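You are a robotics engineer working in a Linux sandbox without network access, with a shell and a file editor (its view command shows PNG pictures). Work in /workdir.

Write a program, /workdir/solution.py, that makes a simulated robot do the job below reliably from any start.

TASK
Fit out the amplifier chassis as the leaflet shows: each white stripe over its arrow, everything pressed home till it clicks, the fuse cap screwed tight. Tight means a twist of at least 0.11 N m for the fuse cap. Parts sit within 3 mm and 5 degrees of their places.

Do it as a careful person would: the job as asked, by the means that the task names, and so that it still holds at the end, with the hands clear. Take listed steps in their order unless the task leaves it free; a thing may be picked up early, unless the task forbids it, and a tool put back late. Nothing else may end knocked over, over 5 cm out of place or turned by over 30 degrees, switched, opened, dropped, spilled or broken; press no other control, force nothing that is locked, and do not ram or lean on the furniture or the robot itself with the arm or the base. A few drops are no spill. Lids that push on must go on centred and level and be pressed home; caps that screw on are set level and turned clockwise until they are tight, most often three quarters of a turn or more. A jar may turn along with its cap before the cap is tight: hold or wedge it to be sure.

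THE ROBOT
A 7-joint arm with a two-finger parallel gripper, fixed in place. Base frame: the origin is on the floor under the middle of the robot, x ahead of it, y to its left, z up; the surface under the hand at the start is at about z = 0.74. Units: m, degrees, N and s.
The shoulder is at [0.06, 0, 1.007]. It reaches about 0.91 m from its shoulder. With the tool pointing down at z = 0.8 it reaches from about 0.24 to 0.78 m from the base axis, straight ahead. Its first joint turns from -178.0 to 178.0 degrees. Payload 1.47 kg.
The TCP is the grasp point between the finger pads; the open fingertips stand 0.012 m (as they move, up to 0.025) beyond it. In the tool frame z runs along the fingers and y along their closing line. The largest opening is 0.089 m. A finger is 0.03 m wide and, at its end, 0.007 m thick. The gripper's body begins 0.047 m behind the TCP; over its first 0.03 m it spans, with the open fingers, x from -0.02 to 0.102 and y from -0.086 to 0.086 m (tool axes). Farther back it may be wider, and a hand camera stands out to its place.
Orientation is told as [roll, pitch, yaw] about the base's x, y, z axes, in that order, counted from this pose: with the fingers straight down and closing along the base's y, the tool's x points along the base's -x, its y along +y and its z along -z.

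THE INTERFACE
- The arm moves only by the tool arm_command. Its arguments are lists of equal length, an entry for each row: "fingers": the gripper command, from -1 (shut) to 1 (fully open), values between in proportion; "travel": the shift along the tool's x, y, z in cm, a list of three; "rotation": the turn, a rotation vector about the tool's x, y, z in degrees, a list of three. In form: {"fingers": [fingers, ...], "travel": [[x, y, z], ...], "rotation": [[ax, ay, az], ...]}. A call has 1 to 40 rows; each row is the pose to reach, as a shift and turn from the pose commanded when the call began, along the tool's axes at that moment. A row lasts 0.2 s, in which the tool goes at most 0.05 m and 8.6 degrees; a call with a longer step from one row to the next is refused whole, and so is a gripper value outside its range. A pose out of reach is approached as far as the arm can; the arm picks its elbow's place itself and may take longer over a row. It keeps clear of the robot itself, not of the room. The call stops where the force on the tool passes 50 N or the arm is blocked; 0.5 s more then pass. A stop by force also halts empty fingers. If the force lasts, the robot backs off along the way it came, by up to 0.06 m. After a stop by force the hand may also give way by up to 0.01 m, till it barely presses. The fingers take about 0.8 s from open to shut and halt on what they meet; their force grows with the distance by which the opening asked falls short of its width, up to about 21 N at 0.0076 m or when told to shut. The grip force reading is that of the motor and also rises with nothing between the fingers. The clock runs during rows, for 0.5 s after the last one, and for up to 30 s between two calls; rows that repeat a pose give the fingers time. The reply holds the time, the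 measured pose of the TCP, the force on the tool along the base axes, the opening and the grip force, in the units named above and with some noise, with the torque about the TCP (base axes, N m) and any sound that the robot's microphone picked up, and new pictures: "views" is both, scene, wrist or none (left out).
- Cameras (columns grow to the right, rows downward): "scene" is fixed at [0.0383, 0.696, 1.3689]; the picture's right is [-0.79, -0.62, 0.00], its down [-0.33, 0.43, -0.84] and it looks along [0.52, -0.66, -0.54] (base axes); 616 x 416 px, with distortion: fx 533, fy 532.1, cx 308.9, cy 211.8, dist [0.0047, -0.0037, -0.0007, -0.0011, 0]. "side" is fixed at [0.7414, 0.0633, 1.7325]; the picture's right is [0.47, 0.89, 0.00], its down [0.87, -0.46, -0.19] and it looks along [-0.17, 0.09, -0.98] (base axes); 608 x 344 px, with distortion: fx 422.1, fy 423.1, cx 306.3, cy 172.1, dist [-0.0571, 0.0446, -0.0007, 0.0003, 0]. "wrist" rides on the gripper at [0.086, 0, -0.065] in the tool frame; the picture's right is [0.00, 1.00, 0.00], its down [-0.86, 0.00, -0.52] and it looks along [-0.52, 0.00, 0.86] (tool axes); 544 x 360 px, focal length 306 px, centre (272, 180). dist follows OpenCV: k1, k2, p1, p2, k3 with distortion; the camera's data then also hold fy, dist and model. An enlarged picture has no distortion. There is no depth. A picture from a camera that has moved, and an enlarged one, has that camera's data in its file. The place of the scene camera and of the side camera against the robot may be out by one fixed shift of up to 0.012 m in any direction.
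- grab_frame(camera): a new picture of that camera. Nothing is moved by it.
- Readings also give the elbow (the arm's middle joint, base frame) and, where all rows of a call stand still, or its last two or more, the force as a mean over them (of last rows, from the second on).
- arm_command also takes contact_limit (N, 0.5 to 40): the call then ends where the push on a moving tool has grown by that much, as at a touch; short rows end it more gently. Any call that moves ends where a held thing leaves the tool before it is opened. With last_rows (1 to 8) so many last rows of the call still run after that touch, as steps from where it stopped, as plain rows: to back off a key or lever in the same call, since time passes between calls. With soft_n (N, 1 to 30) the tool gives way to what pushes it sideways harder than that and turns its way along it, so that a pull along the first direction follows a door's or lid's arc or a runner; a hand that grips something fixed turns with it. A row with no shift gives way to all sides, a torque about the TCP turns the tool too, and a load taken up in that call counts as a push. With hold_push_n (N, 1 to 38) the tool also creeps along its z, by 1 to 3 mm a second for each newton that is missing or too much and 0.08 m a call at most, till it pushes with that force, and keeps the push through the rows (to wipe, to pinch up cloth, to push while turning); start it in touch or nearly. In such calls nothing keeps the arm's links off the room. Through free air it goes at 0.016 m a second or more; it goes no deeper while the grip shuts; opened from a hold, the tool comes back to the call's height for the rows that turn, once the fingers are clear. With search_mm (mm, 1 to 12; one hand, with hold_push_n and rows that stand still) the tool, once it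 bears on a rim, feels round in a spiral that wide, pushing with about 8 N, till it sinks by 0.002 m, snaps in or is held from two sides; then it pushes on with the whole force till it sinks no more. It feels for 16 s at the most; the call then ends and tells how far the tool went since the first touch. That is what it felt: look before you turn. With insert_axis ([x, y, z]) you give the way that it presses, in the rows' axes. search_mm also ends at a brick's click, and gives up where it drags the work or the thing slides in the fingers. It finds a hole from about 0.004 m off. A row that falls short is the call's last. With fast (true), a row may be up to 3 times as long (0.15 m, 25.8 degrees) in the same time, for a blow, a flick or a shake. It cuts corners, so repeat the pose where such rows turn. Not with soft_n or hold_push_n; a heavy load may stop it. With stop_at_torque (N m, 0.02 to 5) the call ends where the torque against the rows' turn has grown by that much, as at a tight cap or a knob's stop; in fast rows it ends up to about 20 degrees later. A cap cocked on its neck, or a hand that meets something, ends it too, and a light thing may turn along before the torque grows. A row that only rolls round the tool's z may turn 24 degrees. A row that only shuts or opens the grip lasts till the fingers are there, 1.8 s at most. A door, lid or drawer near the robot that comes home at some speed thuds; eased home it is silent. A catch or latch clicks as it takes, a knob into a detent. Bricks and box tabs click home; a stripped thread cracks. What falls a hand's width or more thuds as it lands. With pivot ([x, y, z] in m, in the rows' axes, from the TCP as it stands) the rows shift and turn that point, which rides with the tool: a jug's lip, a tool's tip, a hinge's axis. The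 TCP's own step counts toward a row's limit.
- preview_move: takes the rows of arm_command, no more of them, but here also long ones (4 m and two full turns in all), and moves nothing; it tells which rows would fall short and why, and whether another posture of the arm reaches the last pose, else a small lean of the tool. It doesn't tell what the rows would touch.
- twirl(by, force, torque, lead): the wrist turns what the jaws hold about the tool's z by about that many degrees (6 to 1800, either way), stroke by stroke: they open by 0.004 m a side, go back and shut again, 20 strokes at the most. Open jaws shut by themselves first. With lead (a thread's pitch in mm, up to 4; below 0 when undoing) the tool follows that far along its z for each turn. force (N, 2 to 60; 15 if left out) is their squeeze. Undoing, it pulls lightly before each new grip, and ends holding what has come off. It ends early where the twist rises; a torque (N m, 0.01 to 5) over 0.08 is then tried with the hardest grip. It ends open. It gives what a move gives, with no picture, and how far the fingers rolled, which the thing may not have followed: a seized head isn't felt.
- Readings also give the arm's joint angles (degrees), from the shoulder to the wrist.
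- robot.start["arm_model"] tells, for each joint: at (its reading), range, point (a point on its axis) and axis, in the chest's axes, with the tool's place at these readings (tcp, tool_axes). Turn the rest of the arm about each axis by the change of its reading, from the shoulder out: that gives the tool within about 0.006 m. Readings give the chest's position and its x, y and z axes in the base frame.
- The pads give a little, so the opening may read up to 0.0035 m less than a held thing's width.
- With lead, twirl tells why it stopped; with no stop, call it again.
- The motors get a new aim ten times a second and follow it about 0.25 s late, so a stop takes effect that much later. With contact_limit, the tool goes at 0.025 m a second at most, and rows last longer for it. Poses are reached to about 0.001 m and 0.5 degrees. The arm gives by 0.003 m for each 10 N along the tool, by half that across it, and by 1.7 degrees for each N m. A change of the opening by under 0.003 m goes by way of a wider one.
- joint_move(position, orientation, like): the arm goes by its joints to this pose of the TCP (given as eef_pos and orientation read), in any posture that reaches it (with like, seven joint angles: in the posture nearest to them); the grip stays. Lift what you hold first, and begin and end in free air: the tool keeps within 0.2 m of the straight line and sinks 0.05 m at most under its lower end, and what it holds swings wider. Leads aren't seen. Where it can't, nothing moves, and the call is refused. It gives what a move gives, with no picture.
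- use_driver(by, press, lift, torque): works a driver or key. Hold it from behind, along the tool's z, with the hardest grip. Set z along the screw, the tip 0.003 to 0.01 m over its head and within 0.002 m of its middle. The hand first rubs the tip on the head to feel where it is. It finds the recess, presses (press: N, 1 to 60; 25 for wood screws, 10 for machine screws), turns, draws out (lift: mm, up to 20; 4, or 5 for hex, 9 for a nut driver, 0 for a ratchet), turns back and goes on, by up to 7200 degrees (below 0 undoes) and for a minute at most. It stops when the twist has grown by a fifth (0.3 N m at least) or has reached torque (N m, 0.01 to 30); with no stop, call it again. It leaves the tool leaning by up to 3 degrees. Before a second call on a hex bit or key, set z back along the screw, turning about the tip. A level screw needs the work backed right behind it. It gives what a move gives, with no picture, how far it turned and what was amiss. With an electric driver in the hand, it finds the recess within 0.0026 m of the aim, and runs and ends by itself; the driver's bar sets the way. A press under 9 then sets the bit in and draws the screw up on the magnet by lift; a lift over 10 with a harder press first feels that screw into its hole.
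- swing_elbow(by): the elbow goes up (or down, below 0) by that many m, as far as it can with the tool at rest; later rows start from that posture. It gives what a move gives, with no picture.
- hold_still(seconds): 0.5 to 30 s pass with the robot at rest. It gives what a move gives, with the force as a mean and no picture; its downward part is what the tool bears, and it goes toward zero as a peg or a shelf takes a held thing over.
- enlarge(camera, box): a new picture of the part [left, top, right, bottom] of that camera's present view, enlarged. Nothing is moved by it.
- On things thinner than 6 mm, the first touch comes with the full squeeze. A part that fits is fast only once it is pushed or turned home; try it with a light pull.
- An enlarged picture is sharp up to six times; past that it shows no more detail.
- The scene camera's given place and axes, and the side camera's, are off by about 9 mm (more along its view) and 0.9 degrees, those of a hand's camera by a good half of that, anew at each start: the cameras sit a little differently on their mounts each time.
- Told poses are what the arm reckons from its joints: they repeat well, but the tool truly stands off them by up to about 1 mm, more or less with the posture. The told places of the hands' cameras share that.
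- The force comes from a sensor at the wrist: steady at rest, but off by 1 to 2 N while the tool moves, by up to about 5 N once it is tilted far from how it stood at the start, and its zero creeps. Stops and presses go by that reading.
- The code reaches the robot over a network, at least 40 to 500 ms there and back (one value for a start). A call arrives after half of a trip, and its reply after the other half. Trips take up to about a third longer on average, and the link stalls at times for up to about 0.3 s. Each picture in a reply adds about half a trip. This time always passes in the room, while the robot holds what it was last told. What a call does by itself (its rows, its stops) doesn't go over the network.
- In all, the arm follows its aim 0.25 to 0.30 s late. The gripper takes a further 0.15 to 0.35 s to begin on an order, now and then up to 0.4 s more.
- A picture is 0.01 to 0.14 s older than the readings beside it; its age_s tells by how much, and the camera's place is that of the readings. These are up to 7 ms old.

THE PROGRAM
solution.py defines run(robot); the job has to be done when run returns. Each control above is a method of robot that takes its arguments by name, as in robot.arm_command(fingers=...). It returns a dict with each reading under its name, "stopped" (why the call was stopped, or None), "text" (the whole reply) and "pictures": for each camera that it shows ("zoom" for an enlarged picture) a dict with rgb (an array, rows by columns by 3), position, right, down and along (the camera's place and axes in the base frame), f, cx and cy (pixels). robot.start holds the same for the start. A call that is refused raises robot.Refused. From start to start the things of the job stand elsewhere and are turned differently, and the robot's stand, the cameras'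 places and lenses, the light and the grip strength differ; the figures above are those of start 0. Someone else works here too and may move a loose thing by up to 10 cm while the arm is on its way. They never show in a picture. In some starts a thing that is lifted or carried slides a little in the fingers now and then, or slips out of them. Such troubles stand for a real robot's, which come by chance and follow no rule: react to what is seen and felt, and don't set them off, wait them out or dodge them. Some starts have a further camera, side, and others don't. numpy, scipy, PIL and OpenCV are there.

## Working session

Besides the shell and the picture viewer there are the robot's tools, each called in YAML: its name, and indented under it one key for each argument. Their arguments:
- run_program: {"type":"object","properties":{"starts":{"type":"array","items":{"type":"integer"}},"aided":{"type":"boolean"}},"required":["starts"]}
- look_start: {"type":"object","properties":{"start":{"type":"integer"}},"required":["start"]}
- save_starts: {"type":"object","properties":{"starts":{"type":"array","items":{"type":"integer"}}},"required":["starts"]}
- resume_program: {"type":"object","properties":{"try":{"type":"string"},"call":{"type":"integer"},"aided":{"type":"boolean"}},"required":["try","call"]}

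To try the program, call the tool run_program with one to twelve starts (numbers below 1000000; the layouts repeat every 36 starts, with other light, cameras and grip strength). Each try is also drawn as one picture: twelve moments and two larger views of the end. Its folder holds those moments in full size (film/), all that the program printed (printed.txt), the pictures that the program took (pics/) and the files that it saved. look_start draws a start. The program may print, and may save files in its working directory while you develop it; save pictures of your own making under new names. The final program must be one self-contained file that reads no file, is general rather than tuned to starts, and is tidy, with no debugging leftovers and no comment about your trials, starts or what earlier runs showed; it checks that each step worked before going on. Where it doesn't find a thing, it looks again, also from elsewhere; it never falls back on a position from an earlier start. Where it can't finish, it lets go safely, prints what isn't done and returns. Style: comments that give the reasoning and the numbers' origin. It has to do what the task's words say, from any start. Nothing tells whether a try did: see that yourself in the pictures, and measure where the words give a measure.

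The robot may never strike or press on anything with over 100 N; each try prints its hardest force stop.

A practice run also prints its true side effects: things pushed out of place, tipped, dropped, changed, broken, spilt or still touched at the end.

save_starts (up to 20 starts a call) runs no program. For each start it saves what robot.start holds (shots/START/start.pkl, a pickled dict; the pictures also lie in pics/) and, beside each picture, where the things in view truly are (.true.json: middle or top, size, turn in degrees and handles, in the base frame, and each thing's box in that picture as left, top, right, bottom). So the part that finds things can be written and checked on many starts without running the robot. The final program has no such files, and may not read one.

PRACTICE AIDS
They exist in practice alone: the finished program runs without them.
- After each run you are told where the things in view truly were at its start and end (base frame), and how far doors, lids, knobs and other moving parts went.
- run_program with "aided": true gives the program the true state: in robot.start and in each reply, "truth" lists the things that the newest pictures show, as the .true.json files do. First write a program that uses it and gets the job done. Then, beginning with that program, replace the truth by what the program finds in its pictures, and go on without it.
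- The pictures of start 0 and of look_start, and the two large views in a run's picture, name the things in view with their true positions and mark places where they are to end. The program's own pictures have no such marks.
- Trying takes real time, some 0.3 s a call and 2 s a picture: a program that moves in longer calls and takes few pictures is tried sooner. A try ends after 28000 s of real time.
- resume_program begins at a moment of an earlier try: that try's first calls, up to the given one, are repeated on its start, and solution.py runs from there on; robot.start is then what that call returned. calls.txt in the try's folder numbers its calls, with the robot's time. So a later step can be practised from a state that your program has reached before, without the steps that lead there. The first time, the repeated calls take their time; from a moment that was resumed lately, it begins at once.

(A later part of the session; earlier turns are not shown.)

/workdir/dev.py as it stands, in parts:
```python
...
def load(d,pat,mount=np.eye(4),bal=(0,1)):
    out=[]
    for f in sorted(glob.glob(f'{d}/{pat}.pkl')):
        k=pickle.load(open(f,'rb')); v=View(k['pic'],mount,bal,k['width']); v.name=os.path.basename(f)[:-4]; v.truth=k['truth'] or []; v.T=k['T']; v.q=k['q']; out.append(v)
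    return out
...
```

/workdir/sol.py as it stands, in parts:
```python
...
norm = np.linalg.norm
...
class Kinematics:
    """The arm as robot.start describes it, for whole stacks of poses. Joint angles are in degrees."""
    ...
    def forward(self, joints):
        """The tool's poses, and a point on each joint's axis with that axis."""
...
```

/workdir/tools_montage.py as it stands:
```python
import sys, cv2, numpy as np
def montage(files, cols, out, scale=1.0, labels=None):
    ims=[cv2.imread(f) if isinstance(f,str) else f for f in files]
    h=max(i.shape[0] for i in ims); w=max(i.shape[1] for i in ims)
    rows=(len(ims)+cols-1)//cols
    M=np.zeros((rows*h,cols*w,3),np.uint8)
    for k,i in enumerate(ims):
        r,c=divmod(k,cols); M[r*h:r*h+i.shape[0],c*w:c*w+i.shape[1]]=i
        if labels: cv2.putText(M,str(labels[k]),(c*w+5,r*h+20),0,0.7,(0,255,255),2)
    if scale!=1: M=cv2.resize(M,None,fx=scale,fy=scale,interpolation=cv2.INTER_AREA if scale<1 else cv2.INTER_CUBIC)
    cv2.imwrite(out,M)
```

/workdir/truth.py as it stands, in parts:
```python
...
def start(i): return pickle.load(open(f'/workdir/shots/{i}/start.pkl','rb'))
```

```bash
cd /workdir; ./px <<'E'
from dev import *
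import re,collections
L=pickle.load(open('runs/015_start23/preview.pkl','rb'))
k=Kinematics(truth.start(23))
print(collections.Counter(re.sub(r'[-\d.]+','#',t)[:100] for T,q,t in L).most_common(8))
print([t for T,q,t in L if 'False' in t or 'no' in t][0][:600])
rows=[]
for T,q,t in L:
    F,P,A=k.forward(q[None]); W=P[0,4]
    bad=not('True' in t or 'yes' in t)
    rows.append((bad,norm(W[:2]-[.06,0]),W[2],norm(T[:2,3]-[.06,0]),T[2,3],*q[1:],t))
for r in sorted(rows,key=lambda r:r[1]):
    if r[0]: print('Wr %.2f Wz %.2f r %.2f z %.2f'%r[1:5],np.round(r[5:-1]).astype(int)[[0,2,3,4,5]],set(re.findall(r"(body|joint \d|out of reach|itself)",r[-1])))
ok=np.array([r[1:-1] for r in rows if not r[0]]); print(len(ok),ok.min(0),ok.max(0))
E
```

```text
[('every row is in reach', 473), ('would fall short: row # (row #: joint # at its end (# is at the shoulder); short by # m and # degree', 7), ('would fall short: row # (row #: joint #, # at its end (# is at the shoulder); short by # m and # deg', 3), ("would fall short: row #, # (row #: the arm would meet the robot's body; short by # m and # degrees; ", 3), ('would fall short: row # (row #: the arm is stretched; short by # m and # degrees; another posture of', 2), ("would fall short: row # (row #: the arm would meet the robot's body; short by # m and # degrees; ano", 2), ("would fall short: row #, #, # (row #: the arm would meet the robot's body; short by # m and # degree", 2), ("would fall short: row # (row #: the arm would meet the robot's body; short by # m and # degrees; no ", 2)]
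would fall short: row 19 (row 19: the arm is stretched; short by 0.037 m and 308.0 degrees; another posture of the arm reaches the last pose)
Wr 0.00 Wz 0.92 r 0.20 z 0.76 [-65 214  25  -5 158] {'body'}
Wr 0.03 Wz 1.09 r 0.23 z 0.95 [-109  191  -51   88   78] {'joint 2'}
Wr 0.05 Wz 1.10 r 0.24 z 0.92 [-92 187  25  61 -49] {'joint 2'}
Wr 0.06 Wz 1.01 r 0.22 z 0.82 [ -79  199   53   58 -102] {'joint 2'}
Wr 0.06 Wz 1.07 r 0.25 z 0.90 [-88 190   7  47 -13] {'joint 2'}
Wr 0.07 Wz 1.10 r 0.25 z 0.93 [-79 183  49  70 -92] {'body'}
Wr 0.07 Wz 1.03 r 0.21 z 0.85 [ -65  193   57   77 -127] {'body'}
Wr 0.09 Wz 1.11 r 0.22 z 0.91 [-72 180 -34  67  87] set()
Wr 0.09 Wz 1.08 r 0.28 z 0.92 [-69 185  63  48  86] {'body'}
Wr 0.09 Wz 1.04 r 0.29 z 0.87 [ -54  188 -120   25  -45] {'body'}
Wr 0.10 Wz 1.07 r 0.30 z 0.92 [-61 185 -81  35 105] {'joint 4'}
Wr 0.10 Wz 1.09 r 0.31 z 0.95 [ -65  182 -128    3  -51] {'body'}
Wr 0.10 Wz 1.00 r 0.20 z 0.77 [ -35  189 -140   14  -28] {'body'}
Wr 0.11 Wz 1.01 r 0.22 z 0.80 [-29 186  76  55  29] {'body'}
Wr 0.11 Wz 0.99 r 0.23 z 0.80 [ -21  185   88   55 -161] {'body'}
Wr 0.12 Wz 1.03 r 0.24 z 0.80 [-36 184 -63  25 -74] {'joint 4'}
Wr 0.12 Wz 1.07 r 0.21 z 0.83 [-49 181 -26  49  99] set()
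Wr 0.12 Wz 1.02 r 0.27 z 0.83 [-32 183 -95  45 143] {'joint 4'}
Wr 0.13 Wz 1.08 r 0.22 z 0.84 [-49 179  19  49  90] set()
Wr 0.13 Wz 1.10 r 0.20 z 0.86 [ -53  176    0   57 -166] set()
Wr 0.13 Wz 1.02 r 0.20 z 0.77 [-29 182   0  26 109] set()
Wr 0.13 Wz 1.06 r 0.22 z 0.83 [-44 180 -40  53 -61] set()
Wr 0.13 Wz 1.07 r 0.20 z 0.82 [ -46  179    0   47 -124] set()
Wr 0.13 Wz 1.02 r 0.21 z 0.77 [-28 182   0  26  76] set()
Wr 0.13 Wz 1.17 r 0.21 z 0.92 [ -56  167    0   69 -126] set()
Wr 0.13 Wz 1.03 r 0.21 z 0.78 [ -31  180    0   31 -147] set()
Wr 0.14 Wz 1.09 r 0.26 z 0.87 [-47 177 -36  42  87] set()
Wr 0.14 Wz 1.01 r 0.21 z 0.76 [-22 181   0  22 107] set()
Wr 0.14 Wz 1.05 r 0.29 z 0.84 [-37 180  40  18 -64] set()
Wr 0.14 Wz 1.03 r 0.24 z 0.81 [ -31  180   65   38 -127] {'body'}
Wr 0.14 Wz 1.06 r 0.32 z 0.88 [ -39  178  -34   11 -136] set()
Wr 0.14 Wz 1.10 r 0.20 z 0.85 [-47 175 -10  56 -61] set()
Wr 0.14 Wz 1.12 r 0.22 z 0.87 [-50 172   0  58 149] set()
Wr 0.14 Wz 1.10 r 0.22 z 0.85 [-46 174   0  52 154] set()
Wr 0.14 Wz 1.09 r 0.32 z 0.93 [-45 175  76  52  62] {'joint 4'}
Wr 0.15 Wz 1.12 r 0.22 z 0.87 [ -48  171    0   57 -173] set()
Wr 0.15 Wz 1.01 r 0.22 z 0.76 [-21 179   0  22 120] set()
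Wr 0.15 Wz 1.04 r 0.22 z 0.79 [-31 178   0  33  52] set()
Wr 0.15 Wz 1.08 r 0.26 z 0.85 [-40 175  -1  36   3] set()
Wr 0.15 Wz 1.08 r 0.22 z 0.84 [-40 174 -32  55 -58] set()
Wr 0.15 Wz 1.18 r 0.23 z 0.93 [-51 162   0  69  94] set()
Wr 0.15 Wz 1.19 r 0.20 z 0.95 [-51 160 -14  79 124] set()
Wr 0.16 Wz 1.02 r 0.23 z 0.78 [-22 176   0  26 -67] set()
Wr 0.16 Wz 1.18 r 0.24 z 0.94 [-49 162   0  65   3] set()
Wr 0.16 Wz 1.01 r 0.23 z 0.76 [-17 176   0  21  34] set()
Wr 0.16 Wz 1.02 r 0.34 z 0.88 [ -19  176 -113   64  158] set()
Wr 0.16 Wz 1.18 r 0.24 z 0.94 [-49 161   3  68  92] set()
Wr 0.16 Wz 1.03 r 0.24 z 0.78 [ -22  176    0   26 -162] set()
Wr 0.17 Wz 1.15 r 0.24 z 0.90 [ -45  164    0   61 -102] set()
Wr 0.17 Wz 1.01 r 0.28 z 0.77 [-13 173  33  12 -66] set()
Wr 0.18 Wz 1.08 r 0.25 z 0.83 [-32 170   0  41 -32] set()
Wr 0.18 Wz 1.03 r 0.25 z 0.79 [ -20  172    0   28 -170] set()
Wr 0.18 Wz 1.06 r 0.26 z 0.82 [-27 171   0  37 -23] set()
Wr 0.18 Wz 0.93 r 0.37 z 0.78 [ 14 169 145  73  -2] set()
Wr 0.18 Wz 1.09 r 0.26 z 0.84 [-32 169   0  43 129] set()
Wr 0.18 Wz 1.15 r 0.26 z 0.91 [-41 162   0  59 -23] set()
Wr 0.19 Wz 1.16 r 0.28 z 0.93 [-40 161 -36  64 -73] set()
Wr 0.19 Wz 1.05 r 0.33 z 0.84 [ -23  170   89   10 -105] set()
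Wr 0.19 Wz 1.07 r 0.31 z 0.85 [ -28  168   -1   28 -177] {'body'}
Wr 0.19 Wz 1.03 r 0.26 z 0.79 [-17 170   0  27 -24] set()
Wr 0.19 Wz 1.14 r 0.23 z 0.89 [-37 162 -18  68 -50] set()
Wr 0.19 Wz 1.06 r 0.28 z 0.82 [-23 169   7  32 -62] set()
Wr 0.19 Wz 1.12 r 0.27 z 0.87 [-33 164   0  49  98] set()
Wr 0.19 Wz 1.07 r 0.27 z 0.83 [-25 167   0  38  -7] set()
Wr 0.20 Wz 1.16 r 0.27 z 0.91 [-37 159   0  58  67] set()
Wr 0.20 Wz 1.07 r 0.27 z 0.82 [-24 167   0  37 -94] set()
Wr 0.20 Wz 1.03 r 0.29 z 0.79 [ -13  168  129    8 -140] set()
Wr 0.20 Wz 1.02 r 0.28 z 0.77 [-10 168   0  22  73] set()
Wr 0.20 Wz 1.17 r 0.28 z 0.92 [-37 157   0  60 -70] set()
Wr 0.20 Wz 1.06 r 0.26 z 0.83 [ -21  166   45   51 -133] set()
Wr 0.20 Wz 1.02 r 0.28 z 0.77 [ -9 168  13  21 -88] set()
Wr 0.20 Wz 1.12 r 0.36 z 0.92 [ -31  162 -127   -2  125] set()
Wr 0.21 Wz 1.04 r 0.26 z 0.81 [-15 167 -55  50 142] set()
Wr 0.21 Wz 1.14 r 0.27 z 0.89 [ -32  159    6   56 -125] set()
Wr 0.21 Wz 1.01 r 0.29 z 0.77 [ -8 167   8  21 102] set()
Wr 0.21 Wz 1.01 r 0.28 z 0.77 [ -8 167   0  21 -88] set()
Wr 0.21 Wz 1.03 r 0.34 z 0.83 [-12 166 -95  46 147] set()
Wr 0.21 Wz 1.06 r 0.26 z 0.80 [-19 165   5  40  21] set()
Wr 0.21 Wz 1.08 r 0.27 z 0.83 [-23 164  14  44  56] set()
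Wr 0.21 Wz 1.17 r 0.31 z 0.93 [-35 155   5  53 146] set()
Wr 0.21 Wz 1.09 r 0.24 z 0.93 [-23 163  51  90  33] set()
Wr 0.21 Wz 1.17 r 0.29 z 0.93 [-34 154   0  60  28] set()
Wr 0.22 Wz 1.08 r 0.31 z 0.86 [-20 163 -55  52 129] set()
Wr 0.22 Wz 1.14 r 0.37 z 0.93 [-30 158 -26  34  56] set()
Wr 0.22 Wz 1.12 r 0.34 z 0.91 [-28 159 -52  50 109] set()
Wr 0.22 Wz 1.01 r 0.22 z 0.77 [ -4 164 -46  50 -23] set()
Wr 0.22 Wz 1.03 r 0.30 z 0.78 [ -9 164   0  25 152] set()
Wr 0.22 Wz 1.01 r 0.30 z 0.76 [ -5 164   0  20  22] set()
Wr 0.22 Wz 1.19 r 0.30 z 0.94 [-34 151   0  63 123] set()
Wr 0.22 Wz 1.04 r 0.30 z 0.79 [-12 164   0  28 121] set()
Wr 0.22 Wz 1.02 r 0.26 z 0.82 [  -7  164   60   65 -156] set()
Wr 0.22 Wz 1.12 r 0.41 z 0.94 [ -26  158 -133   15  -39] set()
Wr 0.22 Wz 1.17 r 0.26 z 0.92 [ -31  153    5   69 -160] set()
Wr 0.22 Wz 0.97 r 0.26 z 0.77 [  6 163 -69  59 -12] set()
Wr 0.23 Wz 1.12 r 0.31 z 0.88 [-25 158 -11  46 -95] set()
Wr 0.23 Wz 1.13 r 0.21 z 0.88 [-27 156  13  75  23] set()
Wr 0.23 Wz 1.01 r 0.27 z 0.83 [ -4 162 -63  67 -23] set()
Wr 0.23 Wz 1.01 r 0.33 z 0.78 [  -4  162 -126   21  -29] set()
Wr 0.23 Wz 1.03 r 0.35 z 0.80 [ -7 162  55  12 -82] set()
Wr 0.23 Wz 1.04 r 0.42 z 0.89 [-11 162  57 -14 139] set()
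Wr 0.23 Wz 1.12 r 0.31 z 0.87 [-24 157   0  47  66] set()
Wr 0.23 Wz 1.07 r 0.36 z 0.85 [ -16  160  -18   25 -132] set()
Wr 0.24 Wz 1.17 r 0.25 z 0.92 [ -29  151    9   74 -154] set()
Wr 0.24 Wz 1.06 r 0.31 z 0.81 [-14 160   0  34 143] set()
Wr 0.24 Wz 1.16 r 0.30 z 0.91 [-27 153   2  57  29] set()
Wr 0.24 Wz 1.14 r 0.31 z 0.90 [-26 154   0  52  15] set()
Wr 0.24 Wz 1.12 r 0.21 z 0.87 [-23 155   3  71   6] set()
Wr 0.24 Wz 1.14 r 0.32 z 0.89 [ -24  154    0   50 -120] set()
Wr 0.24 Wz 1.02 r 0.34 z 0.78 [ -4 160   2  19 169] set()
Wr 0.24 Wz 1.10 r 0.35 z 0.92 [-19 157 -65  63 130] set()
Wr 0.24 Wz 1.06 r 0.35 z 0.83 [ -13  159   53   31 -108] set()
Wr 0.24 Wz 1.13 r 0.25 z 0.89 [-23 154  25  71  38] set()
Wr 0.24 Wz 1.06 r 0.32 z 0.81 [-11 159   0  32 180] set()
Wr 0.24 Wz 1.01 r 0.32 z 0.77 [ -1 160 -54  25 -58] set()
Wr 0.24 Wz 1.17 r 0.32 z 0.92 [-27 150   0  57 109] set()
Wr 0.25 Wz 1.03 r 0.25 z 0.83 [ -4 159 -51  70 -23] set()
Wr 0.25 Wz 1.08 r 0.41 z 0.87 [-14 157 -70  14 -90] set()
Wr 0.25 Wz 1.08 r 0.32 z 0.84 [-15 157   0  38 -81] set()
Wr 0.25 Wz 1.04 r 0.32 z 0.80 [ -7 158   0  30 173] set()
Wr 0.25 Wz 1.19 r 0.33 z 0.95 [ -27  146    0   61 -111] set()
Wr 0.25 Wz 0.94 r 0.28 z 0.77 [ 17 156 -73  66 173] set()
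Wr 0.25 Wz 1.17 r 0.33 z 0.92 [-25 148   0  57 -87] set()
Wr 0.26 Wz 1.03 r 0.33 z 0.79 [ -4 157   0  27   0] set()
Wr 0.26 Wz 1.07 r 0.37 z 0.87 [-11 156 -72  51 -46] set()
Wr 0.26 Wz 1.09 r 0.33 z 0.84 [-14 154   0  40 -56] set()
Wr 0.26 Wz 1.11 r 0.43 z 0.92 [ -17  153 -127   14  136] set()
Wr 0.26 Wz 1.06 r 0.30 z 0.92 [-10 155 -60  87 149] set()
Wr 0.26 Wz 1.10 r 0.28 z 0.87 [-15 153  33  66  40] set()
Wr 0.26 Wz 1.15 r 0.34 z 0.90 [ -21  149    0   52 -129] set()
Wr 0.26 Wz 1.06 r 0.34 z 0.81 [ -8 155   0  33  37] set()
Wr 0.26 Wz 1.18 r 0.34 z 0.94 [ -24  145    0   58 -111] set()
Wr 0.26 Wz 1.11 r 0.34 z 0.86 [-16 152   0  44 168] set()
Wr 0.27 Wz 1.02 r 0.34 z 0.77 [  1 155   0  24 -90] set()
Wr 0.27 Wz 1.05 r 0.42 z 0.90 [ -6 154 -94  59 -35] set()
Wr 0.27 Wz 1.07 r 0.34 z 0.82 [ -9 154   0  35 174] set()
Wr 0.27 Wz 1.12 r 0.30 z 0.86 [-15 150   3  55  13] set()
Wr 0.27 Wz 1.06 r 0.39 z 0.86 [ -6 154  80  48  44] set()
Wr 0.27 Wz 1.02 r 0.41 z 0.80 [   2  154  137   27 -158] set()
Wr 0.27 Wz 1.12 r 0.41 z 0.91 [-15 150 -61  46 -66] set()
Wr 0.27 Wz 1.09 r 0.40 z 0.86 [-11 151  17  29 -50] set()
Wr 0.28 Wz 1.07 r 0.35 z 0.83 [ -8 152   0  36 -16] set()
Wr 0.28 Wz 1.05 r 0.35 z 0.81 [ -4 153   0  32 176] set()
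Wr 0.28 Wz 1.19 r 0.35 z 0.95 [ -21  142    0   60 -115] set()
Wr 0.28 Wz 1.08 r 0.41 z 0.86 [ -9 151  61  32  73] set()
Wr 0.28 Wz 1.04 r 0.35 z 0.80 [ -2 153   0  30 -99] set()
Wr 0.28 Wz 1.04 r 0.35 z 0.79 [  -1  153    0   28 -117] set()
Wr 0.28 Wz 1.17 r 0.35 z 0.93 [ -20  144    0   56 -137] set()
Wr 0.28 Wz 1.18 r 0.33 z 0.92 [-20 143   7  62  45] set()
Wr 0.28 Wz 0.86 r 0.54 z 0.85 [  38  145    8  -76 -179] set()
Wr 0.28 Wz 1.12 r 0.20 z 0.89 [-13 148 -18  84 161] set()
Wr 0.28 Wz 1.16 r 0.36 z 0.91 [-17 145   0  52 100] set()
Wr 0.28 Wz 1.04 r 0.22 z 0.82 [  -1  152   31   73 -161] set()
Wr 0.28 Wz 1.07 r 0.36 z 0.83 [  -7  151    0   36 -149] set()
Wr 0.28 Wz 1.09 r 0.42 z 0.88 [ -9 150 -67  37 116] set()
Wr 0.28 Wz 1.08 r 0.23 z 0.85 [ -8 150 -22  74 -21] set()
Wr 0.28 Wz 1.19 r 0.36 z 0.94 [-20 141   0  59 -73] set()
Wr 0.28 Wz 1.15 r 0.36 z 0.90 [ -16  145    0   51 -149] set()
Wr 0.28 Wz 1.10 r 0.46 z 0.92 [-10 149 -98  35 128] set()
Wr 0.28 Wz 1.02 r 0.41 z 0.80 [  3 152 -97  33 -39] set()
Wr 0.29 Wz 1.04 r 0.36 z 0.79 [  0 151   0  29 165] set()
Wr 0.29 Wz 1.05 r 0.35 z 0.80 [  -2  151    9   34 -120] set()
Wr 0.29 Wz 1.04 r 0.29 z 0.80 [  0 151 -31  52 149] set()
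Wr 0.29 Wz 1.10 r 0.42 z 0.88 [-10 148 -38  34  85] set()
Wr 0.29 Wz 1.17 r 0.42 z 0.95 [-17 142  14  43 -46] set()
Wr 0.29 Wz 1.15 r 0.37 z 0.90 [-15 143   0  52 104] set()
Wr 0.29 Wz 1.10 r 0.37 z 0.85 [ -9 147   0  42  48] set()
Wr 0.30 Wz 1.05 r 0.38 z 0.81 [  0 148 -31  33 107] set()
Wr 0.30 Wz 1.19 r 0.38 z 0.94 [-16 138   0  58   3] set()
Wr 0.30 Wz 1.17 r 0.24 z 0.92 [ -15  140   10   87 -165] set()
Wr 0.30 Wz 0.99 r 0.43 z 0.77 [  11  148 -157   27  169] set()
Wr 0.30 Wz 1.14 r 0.38 z 0.90 [-12 142   0  50   1] set()
Wr 0.30 Wz 1.01 r 0.38 z 0.77 [  7 148   0  25 143] set()
Wr 0.30 Wz 1.12 r 0.38 z 0.88 [-10 144   0  46 167] set()
Wr 0.30 Wz 1.11 r 0.38 z 0.86 [ -8 144   0  44 -25] set()
Wr 0.30 Wz 1.08 r 0.38 z 0.84 [  -4  146    0   39 -144] set()
Wr 0.30 Wz 0.95 r 0.38 z 0.77 [  19  147   85   62 -164] set()
Wr 0.31 Wz 1.13 r 0.38 z 0.88 [ -9 142   0  47   2] set()
Wr 0.31 Wz 1.10 r 0.51 z 0.95 [ -6 144   1   7 178] set()
Wr 0.31 Wz 1.10 r 0.37 z 0.85 [  -6  144    5   45 -129] set()
Wr 0.31 Wz 1.10 r 0.47 z 0.90 [ -5 143  39  21 118] set()
Wr 0.31 Wz 1.17 r 0.36 z 0.92 [-12 138  -5  61 -33] set()
Wr 0.31 Wz 1.09 r 0.23 z 0.85 [ -3 144  11  77  12] set()
Wr 0.32 Wz 1.13 r 0.22 z 0.89 [ -8 141  13  87  14] set()
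Wr 0.32 Wz 1.04 r 0.21 z 0.82 [   5  145   17   78 -168] set()
Wr 0.32 Wz 1.03 r 0.39 z 0.78 [  6 145  -8  29 -77] set()
Wr 0.32 Wz 1.11 r 0.24 z 0.87 [ -5 142 -15  80 -16] set()
Wr 0.32 Wz 1.08 r 0.38 z 0.83 [  -1  143    5   41 -134] set()
Wr 0.32 Wz 1.14 r 0.40 z 0.90 [ -9 139   0  50 -15] set()
Wr 0.32 Wz 1.10 r 0.39 z 0.85 [ -3 142 -28  46 112] set()
Wr 0.32 Wz 1.07 r 0.24 z 0.82 [  1 143  -2  70  -2] set()
Wr 0.32 Wz 1.15 r 0.40 z 0.90 [ -8 138   0  51 -17] set()
Wr 0.32 Wz 1.14 r 0.25 z 0.92 [ -8 138 -21  89 -23] set()
Wr 0.32 Wz 1.17 r 0.44 z 0.94 [-10 135   2  46 167] set()
Wr 0.33 Wz 1.04 r 0.39 z 0.79 [  6 143  38  36  59] set()
Wr 0.33 Wz 1.10 r 0.43 z 0.87 [ -3 140  25  38 -82] set()
Wr 0.33 Wz 1.16 r 0.40 z 0.91 [ -9 136   0  53 102] set()
Wr 0.33 Wz 1.01 r 0.40 z 0.77 [ 11 143   0  26  10] set()
Wr 0.33 Wz 0.98 r 0.42 z 0.79 [ 16 142 -86  54 -26] set()
Wr 0.33 Wz 1.04 r 0.41 z 0.79 [  7 142   0  32 -98] set()
Wr 0.33 Wz 1.04 r 0.42 z 0.81 [  7 141 -56  38 123] set()
Wr 0.33 Wz 1.09 r 0.30 z 0.84 [  0 139  -4  67  -6] set()
Wr 0.34 Wz 1.07 r 0.29 z 0.86 [  3 140 -36  79 -27] set()
Wr 0.34 Wz 1.05 r 0.52 z 0.89 [   5  141 -123   42  -31] set()
Wr 0.34 Wz 1.06 r 0.40 z 0.81 [  4 140   5  39  47] set()
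Wr 0.34 Wz 1.08 r 0.28 z 0.91 [  2 139 -40  94 154] set()
Wr 0.34 Wz 1.07 r 0.41 z 0.82 [  4 139   0  37 153] set()
Wr 0.34 Wz 1.02 r 0.42 z 0.78 [  11  140    0   29 -113] set()
Wr 0.34 Wz 1.09 r 0.42 z 0.84 [  1 138   0  41 150] set()
Wr 0.34 Wz 1.08 r 0.42 z 0.84 [  2 139   0  40 133] {'joint 7'}
Wr 0.34 Wz 1.10 r 0.42 z 0.85 [  0 138   0  42 -13] set()
Wr 0.34 Wz 1.13 r 0.42 z 0.88 [ -4 136   0  48 135] set()
Wr 0.34 Wz 1.16 r 0.42 z 0.92 [ -7 133   0  54   2] set()
Wr 0.34 Wz 1.04 r 0.25 z 0.90 [  8 140 -38  98 160] set()
Wr 0.34 Wz 0.99 r 0.20 z 0.81 [ 16 140 -24  85 -10] set()
Wr 0.34 Wz 0.99 r 0.26 z 0.78 [ 17 140 -31  73 165] set()
Wr 0.34 Wz 1.15 r 0.39 z 0.94 [  -5  134   43   72 -128] set()
Wr 0.34 Wz 1.14 r 0.42 z 0.89 [ -4 135   0  49  19] set()
Wr 0.34 Wz 1.01 r 0.44 z 0.77 [ 14 140 150  12  22] set()
Wr 0.34 Wz 1.06 r 0.42 z 0.81 [  6 139   0  36  83] set()
Wr 0.34 Wz 1.03 r 0.37 z 0.86 [ 10 139  59  74  31] set()
Wr 0.35 Wz 1.03 r 0.49 z 0.89 [ 10 139  96  62  33] set()
Wr 0.35 Wz 1.19 r 0.42 z 0.95 [  -7  129    0   59 -149] set()
Wr 0.35 Wz 1.16 r 0.42 z 0.91 [ -5 132   0  53 118] set()
Wr 0.35 Wz 1.04 r 0.53 z 0.86 [  10  138  123   39 -150] set()
Wr 0.35 Wz 1.13 r 0.31 z 0.94 [ -2 134  38  92  34] set()
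Wr 0.35 Wz 1.08 r 0.43 z 0.83 [  5 136   0  39 162] set()
Wr 0.35 Wz 1.08 r 0.43 z 0.83 [  5 136   4  41  68] set()
Wr 0.35 Wz 1.07 r 0.46 z 0.83 [   7  136  -21   31 -109] set()
Wr 0.35 Wz 1.16 r 0.38 z 0.91 [ -4 130  14  67  39] set()
Wr 0.36 Wz 1.11 r 0.43 z 0.86 [  2 134   0  44 -46] set()
Wr 0.36 Wz 1.05 r 0.51 z 0.85 [   9  136  -21   14 -148] set()
Wr 0.36 Wz 1.01 r 0.27 z 0.77 [ 16 137  17  67  12] set()
< truncated lines 235-254 >
....89 [   6  130   33   85 -152] set()
Wr 0.38 Wz 0.99 r 0.22 z 0.79 [ 21 132  -9  82 175] set()
Wr 0.38 Wz 1.13 r 0.45 z 0.89 [  3 128   0  49 -27] set()
Wr 0.38 Wz 1.14 r 0.45 z 0.90 [  2 127   0  51 -63] set()
Wr 0.38 Wz 1.05 r 0.29 z 0.82 [  12  131   16   78 -167] set()
Wr 0.38 Wz 1.02 r 0.50 z 0.79 [ 17 132 -28  21  63] set()
Wr 0.38 Wz 1.17 r 0.41 z 0.92 [   1  123    8   68 -150] set()
Wr 0.38 Wz 1.16 r 0.46 z 0.91 [  1 124   0  54 -78] set()
Wr 0.38 Wz 1.02 r 0.50 z 0.80 [ 17 131 -66  32 118] set()
Wr 0.38 Wz 1.16 r 0.45 z 0.92 [  1 124 -19  59 110] set()
Wr 0.38 Wz 1.03 r 0.46 z 0.78 [ 17 131   0  32 161] set()
Wr 0.39 Wz 1.01 r 0.46 z 0.76 [ 19 131   0  30 125] set()
Wr 0.39 Wz 1.15 r 0.46 z 0.90 [  3 125   0  52 129] set()
Wr 0.39 Wz 1.16 r 0.46 z 0.91 [  3 124   0  54 101] set()
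Wr 0.39 Wz 1.08 r 0.36 z 0.83 [ 10 128 -16  68 -22] set()
Wr 0.39 Wz 1.04 r 0.46 z 0.80 [ 15 129  -2  36 -62] set()
Wr 0.39 Wz 1.06 r 0.54 z 0.86 [ 13 128 -82  33 119] set()
Wr 0.39 Wz 1.11 r 0.39 z 0.94 [   8  126   50   89 -142] set()
Wr 0.39 Wz 1.07 r 0.47 z 0.83 [ 12 127   0  41 113] set()
Wr 0.39 Wz 1.02 r 0.49 z 0.80 [ 20 129 -70  47 135] set()
Wr 0.39 Wz 0.98 r 0.24 z 0.82 [ 25 128  24  93  11] set()
Wr 0.40 Wz 1.14 r 0.46 z 0.89 [  6 123  -4  54 -38] set()
Wr 0.40 Wz 1.19 r 0.46 z 0.94 [   3  118    6   62 -123] set()
Wr 0.40 Wz 0.94 r 0.25 z 0.77 [  33  125   23   86 -171] set()
Wr 0.41 Wz 1.11 r 0.48 z 0.86 [ 10 123   0  46  46] set()
Wr 0.41 Wz 1.19 r 0.48 z 0.95 [   4  116    0   60 -132] set()
Wr 0.41 Wz 0.80 r 0.66 z 0.79 [ 57 114  16 -62 177] set()
Wr 0.41 Wz 1.04 r 0.48 z 0.79 [  19  125    0   36 -177] set()
Wr 0.41 Wz 1.07 r 0.28 z 0.85 [  15  124   14   90 -168] set()
Wr 0.41 Wz 1.12 r 0.41 z 0.86 [   9  122    7   66 -163] set()
Wr 0.41 Wz 1.01 r 0.44 z 0.83 [  22  125   59   71 -147] set()
Wr 0.41 Wz 1.13 r 0.45 z 0.88 [  9 121  13  59  45] set()
Wr 0.41 Wz 1.06 r 0.49 z 0.81 [ 16 124   0  40  98] set()
Wr 0.41 Wz 1.16 r 0.53 z 0.94 [  7 118  22  47 -70] set()
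Wr 0.41 Wz 1.05 r 0.46 z 0.80 [  18  124    3   45 -167] set()
Wr 0.41 Wz 0.99 r 0.31 z 0.83 [ 27 124 -37  93 162] set()
Wr 0.41 Wz 1.09 r 0.39 z 0.88 [ 13 122  38  81  35] set()
Wr 0.42 Wz 1.19 r 0.49 z 0.94 [  6 115   0  60  59] set()
Wr 0.42 Wz 1.04 r 0.53 z 0.81 [ 20 123 -47  32 -79] set()
Wr 0.42 Wz 1.07 r 0.20 z 0.93 [  16  122    6  116 -176] set()
Wr 0.42 Wz 1.06 r 0.34 z 0.85 [ 17 122  28  86  23] set()
Wr 0.42 Wz 0.95 r 0.22 z 0.79 [ 32 122  -1  93   0] set()
Wr 0.42 Wz 0.99 r 0.35 z 0.78 [  27  122   31   76 -160] set()
Wr 0.42 Wz 1.05 r 0.50 z 0.80 [ 19 122   0  39 157] set()
Wr 0.42 Wz 1.17 r 0.43 z 0.91 [  9 115 -15  75 146] set()
Wr 0.43 Wz 1.04 r 0.40 z 0.79 [ 21 121 -18  62 156] set()
Wr 0.43 Wz 1.19 r 0.50 z 0.94 [  8 112   0  60  31] set()
Wr 0.43 Wz 1.08 r 0.41 z 0.94 [  17  120   54   96 -144] set()
Wr 0.43 Wz 1.13 r 0.50 z 0.88 [ 12 117   0  51 -32] set()
Wr 0.43 Wz 1.14 r 0.50 z 0.90 [ 11 116 -19  57 -72] set()
Wr 0.43 Wz 0.98 r 0.55 z 0.77 [ 29 120 -83  41 136] set()
Wr 0.43 Wz 1.18 r 0.51 z 0.93 [  9 113   0  59   4] set()
Wr 0.43 Wz 1.04 r 0.55 z 0.81 [  22  120  -11   28 -146] set()
Wr 0.43 Wz 1.08 r 0.24 z 0.92 [  17  119    9  112 -173] set()
Wr 0.43 Wz 1.08 r 0.54 z 0.85 [ 17 118   9  38 -43] set()
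Wr 0.43 Wz 1.17 r 0.51 z 0.93 [  9 112   0  59  73] set()
Wr 0.43 Wz 1.04 r 0.28 z 0.90 [ 22 119 -28 107 162] set()
Wr 0.43 Wz 1.00 r 0.61 z 0.81 [ 28 119 153  27  17] set()
Wr 0.44 Wz 1.17 r 0.51 z 0.92 [ 11 112   0  58 -37] set()
Wr 0.44 Wz 1.14 r 0.44 z 0.89 [ 13 114  17  73  35] set()
Wr 0.44 Wz 0.86 r 0.67 z 0.77 [  48  113  -15  -33 -174] set()
Wr 0.44 Wz 1.18 r 0.51 z 0.93 [ 10 110   0  59  93] set()
Wr 0.44 Wz 1.07 r 0.52 z 0.82 [ 20 116   0  43 116] set()
Wr 0.44 Wz 1.10 r 0.52 z 0.85 [  18  115    0   47 -134] set()
Wr 0.44 Wz 1.14 r 0.51 z 0.92 [ 14 112 -40  66 118] set()
Wr 0.45 Wz 1.02 r 0.34 z 0.81 [  26  116   23   85 -163] set()
Wr 0.45 Wz 1.14 r 0.52 z 0.90 [ 14 111   0  55  19] set()
Wr 0.45 Wz 1.08 r 0.52 z 0.84 [  20  114    0   46 -175] set()
Wr 0.45 Wz 0.93 r 0.26 z 0.77 [ 39 114  11  95   5] set()
Wr 0.45 Wz 0.97 r 0.39 z 0.81 [ 33 115  46  88  24] set()
Wr 0.45 Wz 1.06 r 0.53 z 0.81 [ 22 115   0  43 -14] set()
Wr 0.45 Wz 1.18 r 0.53 z 0.93 [ 13 107   0  60  61] set()
Wr 0.45 Wz 1.09 r 0.59 z 0.88 [  20  113  -31   33 -113] set()
Wr 0.46 Wz 1.02 r 0.57 z 0.79 [ 28 114  13  30 -48] set()
Wr 0.46 Wz 1.15 r 0.53 z 0.90 [ 16 108   0  56  13] set()
Wr 0.46 Wz 1.09 r 0.53 z 0.85 [ 20 111   0  48 -33] set()
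Wr 0.46 Wz 1.04 r 0.52 z 0.80 [ 26 113  30  48  61] set()
Wr 0.46 Wz 1.13 r 0.54 z 0.88 [ 18 109   0  53  17] set()
Wr 0.46 Wz 1.16 r 0.54 z 0.92 [  15  106    0   59 -113] set()
Wr 0.46 Wz 0.96 r 0.36 z 0.78 [  36  112   34   87 -160] set()
Wr 0.46 Wz 1.05 r 0.54 z 0.80 [ 26 112   0  42 -85] set()
Wr 0.46 Wz 0.98 r 0.61 z 0.77 [ 34 112  78   9  88] set()
Wr 0.46 Wz 1.14 r 0.54 z 0.90 [  17  107    0   56 -136] set()
Wr 0.47 Wz 1.09 r 0.41 z 0.95 [ 22 109 -48 103 -36] set()
Wr 0.47 Wz 1.00 r 0.49 z 0.87 [ 32 111 -66  88 -35] set()
Wr 0.47 Wz 0.97 r 0.45 z 0.77 [ 37 111 -48  75 151] set()
Wr 0.47 Wz 1.00 r 0.58 z 0.77 [ 33 111  -6  27  21] set()
Wr 0.47 Wz 1.08 r 0.65 z 0.90 [ 23 110  31  21 -48] set()
Wr 0.47 Wz 1.18 r 0.55 z 0.93 [ 16 103   0  61  35] set()
Wr 0.47 Wz 1.18 r 0.57 z 0.95 [ 16 102 -23  57 -95] set()
Wr 0.47 Wz 1.07 r 0.34 z 0.88 [ 25 109 -24 100 -20] set()
Wr 0.47 Wz 1.16 r 0.43 z 0.94 [ 18 104 -31  94 -37] set()
Wr 0.47 Wz 1.07 r 0.58 z 0.84 [ 25 109   5  39 -26] set()
Wr 0.47 Wz 1.14 r 0.42 z 0.89 [ 19 105  10  86  16] set()
Wr 0.47 Wz 1.02 r 0.51 z 0.77 [ 30 110  -4  48 164] set()
Wr 0.47 Wz 1.09 r 0.27 z 0.94 [ 23 108 -12 121 -10] set()
Wr 0.47 Wz 1.01 r 0.55 z 0.76 [ 32 109   0  39  46] set()
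Wr 0.47 Wz 1.11 r 0.59 z 0.93 [  22  106   62   61 -118] set()
Wr 0.48 Wz 1.06 r 0.56 z 0.82 [ 26 108   5  45 -76] set()
Wr 0.48 Wz 1.11 r 0.54 z 0.88 [ 22 106 -34  61 -65] set()
Wr 0.48 Wz 1.07 r 0.57 z 0.83 [  26  108   -3   43 -150] set()
Wr 0.48 Wz 1.10 r 0.43 z 0.93 [ 23 106 -44  99 -37] set()
Wr 0.48 Wz 1.13 r 0.55 z 0.89 [ 21 104   0  55  25] set()
Wr 0.48 Wz 0.99 r 0.63 z 0.79 [ 36 108 -91  33 127] set()
Wr 0.48 Wz 1.05 r 0.70 z 0.93 [ 28 107  32  -2 -31] set()
Wr 0.48 Wz 1.08 r 0.56 z 0.83 [ 26 106   0  48  -6] set()
Wr 0.48 Wz 1.08 r 0.56 z 0.84 [ 26 105   0  49 161] set()
Wr 0.49 Wz 1.15 r 0.48 z 0.89 [ 21 101  10  76  25] set()
Wr 0.49 Wz 1.04 r 0.52 z 0.79 [ 30 106   8  54  27] set()
Wr 0.49 Wz 1.07 r 0.35 z 0.88 [ 27 105  19 103  17] set()
Wr 0.49 Wz 1.00 r 0.34 z 0.79 [ 35 106  -6  92 175] set()
Wr 0.49 Wz 1.04 r 0.63 z 0.82 [ 31 105 -10  30  27] set()
Wr 0.49 Wz 1.14 r 0.57 z 0.90 [22 99  0 58 57] set()
Wr 0.49 Wz 1.18 r 0.57 z 0.93 [ 21  96   0  64 114] set()
Wr 0.49 Wz 1.18 r 0.56 z 0.93 [  21   95    2   67 -146] set()
Wr 0.50 Wz 1.09 r 0.42 z 0.84 [ 28 102 -10  86 -13] set()
Wr 0.50 Wz 0.96 r 0.45 z 0.76 [  42  102   41   80 -152] set()
Wr 0.50 Wz 1.03 r 0.58 z 0.79 [ 33 103   1  42 153] set()
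Wr 0.50 Wz 1.07 r 0.52 z 0.91 [  29  102   55   86 -135] set()
Wr 0.50 Wz 1.15 r 0.58 z 0.90 [23 97 -1 60 86] set()
Wr 0.50 Wz 1.17 r 0.58 z 0.92 [ 22  95   0  63 -13] set()
Wr 0.50 Wz 1.05 r 0.71 z 0.92 [  32  102  122   38 -140] set()
Wr 0.50 Wz 1.02 r 0.58 z 0.78 [ 35 102   0  44 -68] set()
Wr 0.50 Wz 1.09 r 0.58 z 0.85 [  28   99    0   53 -142] set()
Wr 0.51 Wz 1.17 r 0.58 z 0.92 [  24   93    0   63 -117] set()
Wr 0.51 Wz 1.07 r 0.35 z 0.86 [  31  100    1  103 -179] set()
Wr 0.51 Wz 1.07 r 0.37 z 0.91 [ 31  99 -30 111 156] set()
Wr 0.51 Wz 0.98 r 0.37 z 0.83 [  40  100   31  103 -159] set()
Wr 0.51 Wz 1.12 r 0.59 z 0.87 [  28   96    0   56 -168] set()
Wr 0.51 Wz 0.96 r 0.68 z 0.77 [  44   99 -136   22  149] set()
Wr 0.51 Wz 0.94 r 0.70 z 0.78 [  47   98 -121   43  -33] set()
Wr 0.51 Wz 1.13 r 0.35 z 0.94 [ 27  94 -13 118 167] set()
Wr 0.51 Wz 1.10 r 0.56 z 0.84 [ 30  96  -4  62 159] set()
Wr 0.51 Wz 1.04 r 0.71 z 0.87 [ 35  98 -80  15  94] set()
Wr 0.52 Wz 1.05 r 0.34 z 0.87 [ 35  98  14 110  12] set()
Wr 0.52 Wz 1.10 r 0.59 z 0.85 [ 30  95   0  54 137] {'joint 7'}
Wr 0.52 Wz 0.96 r 0.71 z 0.80 [ 44  97  40   3 137] set()
Wr 0.52 Wz 1.03 r 0.69 z 0.84 [ 36  97  24  23 140] set()
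Wr 0.52 Wz 1.12 r 0.62 z 0.89 [ 29  93  15  52 -70] set()
Wr 0.52 Wz 0.96 r 0.64 z 0.77 [44 96 73 48 53] set()
Wr 0.52 Wz 1.03 r 0.61 z 0.79 [37 97 15 44 97] set()
Wr 0.52 Wz 1.05 r 0.73 z 0.90 [  35   96  -55    7 -120] set()
Wr 0.52 Wz 1.11 r 0.61 z 0.87 [ 30  94   9  53 -67] set()
Wr 0.52 Wz 1.13 r 0.60 z 0.88 [  29   91    0   59 -112] set()
Wr 0.53 Wz 0.94 r 0.36 z 0.79 [ 49  94  25 105  16] set()
Wr 0.53 Wz 1.15 r 0.69 z 0.95 [29 89 -8 41 18] set()
Wr 0.53 Wz 0.96 r 0.43 z 0.77 [46 94 31 90 23] set()
Wr 0.53 Wz 1.09 r 0.53 z 0.83 [34 92  8 72 20] set()
Wr 0.53 Wz 1.18 r 0.60 z 0.93 [ 28  85   0  69 172] set()
Wr 0.53 Wz 1.05 r 0.47 z 0.80 [  36   93    0   80 -179] set()
Wr 0.53 Wz 1.05 r 0.39 z 0.84 [ 37  93  -3 101 177] set()
Wr 0.53 Wz 1.12 r 0.61 z 0.87 [ 32  90   0  58 -26] set()
Wr 0.53 Wz 1.01 r 0.60 z 0.77 [ 41  93  -3  47 -63] set()
Wr 0.53 Wz 1.10 r 0.61 z 0.85 [ 33  91   0  56 166] set()
Wr 0.53 Wz 0.98 r 0.62 z 0.77 [  44   93   52   52 -121] set()
Wr 0.53 Wz 1.18 r 0.54 z 0.92 [29 84  6 82 19] set()
Wr 0.53 Wz 1.02 r 0.58 z 0.78 [  41   92   31   59 -124] set()
Wr 0.54 Wz 1.17 r 0.62 z 0.93 [ 30  84   4  65 115] set()
Wr 0.54 Wz 1.03 r 0.61 z 0.78 [ 40  91   0  49 153] set()
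Wr 0.54 Wz 1.18 r 0.49 z 0.93 [30 82 -2 97 -5] set()
Wr 0.54 Wz 1.06 r 0.61 z 0.82 [  37   90    0   53 -118] set()
Wr 0.54 Wz 1.02 r 0.72 z 0.84 [  41   91  -42   22 -118] set()
Wr 0.54 Wz 1.19 r 0.52 z 0.94 [ 29  80 -14  93 -30] set()
Wr 0.54 Wz 1.04 r 0.73 z 0.87 [39 91 79 25 79] set()
Wr 0.54 Wz 1.18 r 0.55 z 0.93 [ 30  82 -18  85 -45] set()
Wr 0.54 Wz 1.04 r 0.57 z 0.83 [ 40  90 -44  73 131] set()
Wr 0.54 Wz 1.10 r 0.34 z 0.93 [  36   87    3  125 -177] set()
Wr 0.54 Wz 1.01 r 0.61 z 0.88 [44 89 71 82 47] set()
Wr 0.55 Wz 1.18 r 0.62 z 0.93 [  32   80    0   68 -178] set()
Wr 0.55 Wz 1.10 r 0.40 z 0.93 [ 36  85 -25 117 156] set()
Wr 0.55 Wz 1.10 r 0.67 z 0.89 [ 36  85 -35  53  89] set()
Wr 0.55 Wz 1.13 r 0.62 z 0.88 [ 35  83   0  62 163] set()
Wr 0.55 Wz 0.99 r 0.74 z 0.86 [  46   87 -103   46  131] set()
Wr 0.55 Wz 1.05 r 0.63 z 0.80 [ 41  87   0  52 135] set()
Wr 0.55 Wz 1.12 r 0.63 z 0.88 [ 35  83   0  62 -25] set()
Wr 0.55 Wz 1.04 r 0.63 z 0.79 [ 42  86   0  52 -45] set()
Wr 0.55 Wz 1.19 r 0.64 z 0.95 [33 75 -4 69 56] set()
Wr 0.56 Wz 0.95 r 0.38 z 0.77 [ 53  84 -14 106 170] set()
Wr 0.56 Wz 0.97 r 0.73 z 0.78 [ 50  85  45  21 113] set()
Wr 0.56 Wz 1.04 r 0.54 z 0.93 [ 42  85 -60 103 134] set()
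Wr 0.56 Wz 1.14 r 0.63 z 0.89 [ 36  80  -2  66 119] set()
Wr 0.56 Wz 1.02 r 0.63 z 0.77 [  45   85    0   51 -166] set()
Wr 0.56 Wz 1.09 r 0.66 z 0.86 [39 82 25 55 93] set()
Wr 0.56 Wz 1.13 r 0.65 z 0.95 [37 79 49 74 70] set()
Wr 0.56 Wz 1.09 r 0.47 z 0.86 [  39   81   14   99 -162] set()
Wr 0.56 Wz 1.04 r 0.64 z 0.80 [ 43  83   0  54 -24] set()
Wr 0.56 Wz 1.14 r 0.64 z 0.89 [37 78  0 65 36] set()
Wr 0.56 Wz 1.12 r 0.63 z 0.87 [ 38  79  -2  65 138] {'joint 7'}
Wr 0.57 Wz 1.19 r 0.65 z 0.95 [ 39  66   0  76 112] set()
Wr 0.58 Wz 0.95 r 0.57 z 0.78 [  57   76   53   88 -139] set()
Wr 0.58 Wz 1.17 r 0.60 z 0.92 [ 40  68 -14  86 -45] set()
Wr 0.58 Wz 0.97 r 0.41 z 0.78 [  55   76   12  110 -170] set()
Wr 0.58 Wz 1.12 r 0.55 z 0.91 [42 72 31 97 44] set()
Wr 0.58 Wz 1.03 r 0.66 z 0.78 [ 49  76   0  55 105] set()
Wr 0.58 Wz 1.02 r 0.64 z 0.80 [50 76 39 67 62] set()
Wr 0.58 Wz 0.98 r 0.79 z 0.84 [  54   75 -111   32  128] set()
Wr 0.58 Wz 1.12 r 0.66 z 0.88 [ 43  70   2  66 118] set()
Wr 0.58 Wz 1.04 r 0.70 z 0.84 [  49   74   46   57 -103] set()
Wr 0.59 Wz 1.05 r 0.56 z 0.90 [ 48  73  51 101  47] set()
Wr 0.59 Wz 0.98 r 0.40 z 0.82 [ 56  73 -14 120 -12] set()
Wr 0.59 Wz 1.04 r 0.81 z 0.91 [  50   72 -103   27  116] set()
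Wr 0.59 Wz 0.95 r 0.76 z 0.77 [  60   70   73   39 -107] set()
Wr 0.59 Wz 1.05 r 0.78 z 0.94 [ 50  71 -89  57 -64] set()
Wr 0.59 Wz 0.97 r 0.79 z 0.80 [ 57  71 -47  22  65] set()
Wr 0.59 Wz 1.13 r 0.43 z 0.94 [ 45  65   5 127   5] set()
Wr 0.59 Wz 1.03 r 0.43 z 0.84 [ 51  71 -11 114 -11] set()
Wr 0.59 Wz 1.13 r 0.67 z 0.88 [ 45  65   0  70 -95] set()
Wr 0.59 Wz 1.15 r 0.61 z 0.89 [  45   63    4   85 -163] set()
Wr 0.59 Wz 0.97 r 0.77 z 0.78 [ 58  70   9  28 -16] set()
Wr 0.60 Wz 1.06 r 0.54 z 0.86 [ 49  69  34 100  40] set()
Wr 0.60 Wz 0.95 r 0.78 z 0.77 [ 61  68 -68  29 -86] set()
Wr 0.60 Wz 1.04 r 0.74 z 0.83 [  52   69  -11   43 -150] set()
Wr 0.60 Wz 0.97 r 0.70 z 0.81 [  59   68   65   70 -122] set()
Wr 0.60 Wz 1.03 r 0.67 z 0.78 [ 53  69   0  58 -87] set()
Wr 0.60 Wz 1.15 r 0.75 z 0.94 [  46   60  -19   57 -130] set()
Wr 0.60 Wz 1.14 r 0.68 z 0.89 [ 47  61   0  72 -91] set()
Wr 0.60 Wz 1.00 r 0.79 z 0.86 [56 68 81 47 69] set()
Wr 0.60 Wz 1.06 r 0.68 z 0.81 [ 52  66   0  62 -10] set()
Wr 0.60 Wz 1.16 r 0.68 z 0.91 [  47   57    0   76 -135] set()
Wr 0.60 Wz 1.06 r 0.68 z 0.81 [  52   65    0   63 -127] set()
Wr 0.60 Wz 1.09 r 0.70 z 0.86 [ 50  62 -21  64 -94] set()
Wr 0.60 Wz 1.15 r 0.68 z 0.91 [  48   56    0   76 -141] set()
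Wr 0.61 Wz 1.08 r 0.77 z 0.89 [ 52  61  22  45 -47] set()
Wr 0.61 Wz 1.00 r 0.48 z 0.83 [ 58  64 -29 115 -28] set()
Wr 0.61 Wz 1.08 r 0.67 z 0.91 [52 61 52 84 65] set()
Wr 0.62 Wz 1.08 r 0.73 z 0.92 [54 57 57 72 76] set()
Wr 0.62 Wz 1.01 r 0.61 z 0.77 [ 60  59 -22  82 -42] set()
Wr 0.62 Wz 1.05 r 0.69 z 0.81 [ 57  58   0  66 -41] set()
Wr 0.62 Wz 1.19 r 0.69 z 0.94 [  55   38    0   86 -115] set()
Wr 0.62 Wz 1.05 r 0.69 z 0.80 [57 58  0 65 26] set()
Wr 0.62 Wz 1.03 r 0.77 z 0.83 [  59   58  -28   45 -119] set()
Wr 0.62 Wz 1.15 r 0.70 z 0.90 [  55   45    0   80 -111] set()
Wr 0.62 Wz 0.97 r 0.75 z 0.80 [ 66  55 -59  60 107] set()
Wr 0.62 Wz 1.13 r 0.70 z 0.88 [ 57  45   0  78 -77] set()
Wr 0.63 Wz 1.13 r 0.75 z 0.91 [57 43 -4 68 19] set()
Wr 0.63 Wz 1.09 r 0.70 z 0.84 [58 50  0 72 53] set()
Wr 0.63 Wz 1.09 r 0.44 z 0.92 [  58   49    7  138 -173] set()
Wr 0.63 Wz 1.09 r 0.42 z 0.94 [  58   49   12  143 -167] set()
Wr 0.63 Wz 1.13 r 0.73 z 0.94 [ 59  42 -41  80  95] set()
Wr 0.63 Wz 1.02 r 0.73 z 0.79 [ 63  51   5  59 -37] set()
Wr 0.63 Wz 0.92 r 0.44 z 0.78 [ 75  46  17 130  16] set()
Wr 0.63 Wz 1.13 r 0.63 z 0.90 [  61   37   24  102 -128] set()
Wr 0.63 Wz 1.03 r 0.59 z 0.80 [ 64  48 -21  99 -34] set()
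Wr 0.63 Wz 1.06 r 0.71 z 0.81 [ 63  46   0  71 145] {'joint 7'}
Wr 0.64 Wz 0.91 r 0.69 z 0.77 [  81   37   62   88 -120] set()
Wr 0.64 Wz 1.10 r 0.64 z 0.86 [ 65  36 -19  99 134] set()
Wr 0.64 Wz 0.93 r 0.77 z 0.79 [  81   33   63   70 -106] set()
Wr 0.65 Wz 1.02 r 0.72 z 0.77 [  74   31    0   75 -114] set()
Wr 0.65 Wz 0.99 r 0.85 z 0.82 [ 78  29  13  39 158] set()Traceback (most recent call last):
  File "/workdir/_x.py", line 14, in <module>
    ok=np.array([r[1:-1] for r in rows if not r[0]]); print(len(ok),ok.min(0),ok.max(0))
                                                                    ~~~~~~^^^
    return umr_minimum(a, axis, None, out, keepdims, initial, where)
ValueError: zero-size array to reduction operation minimum which has no identity
```

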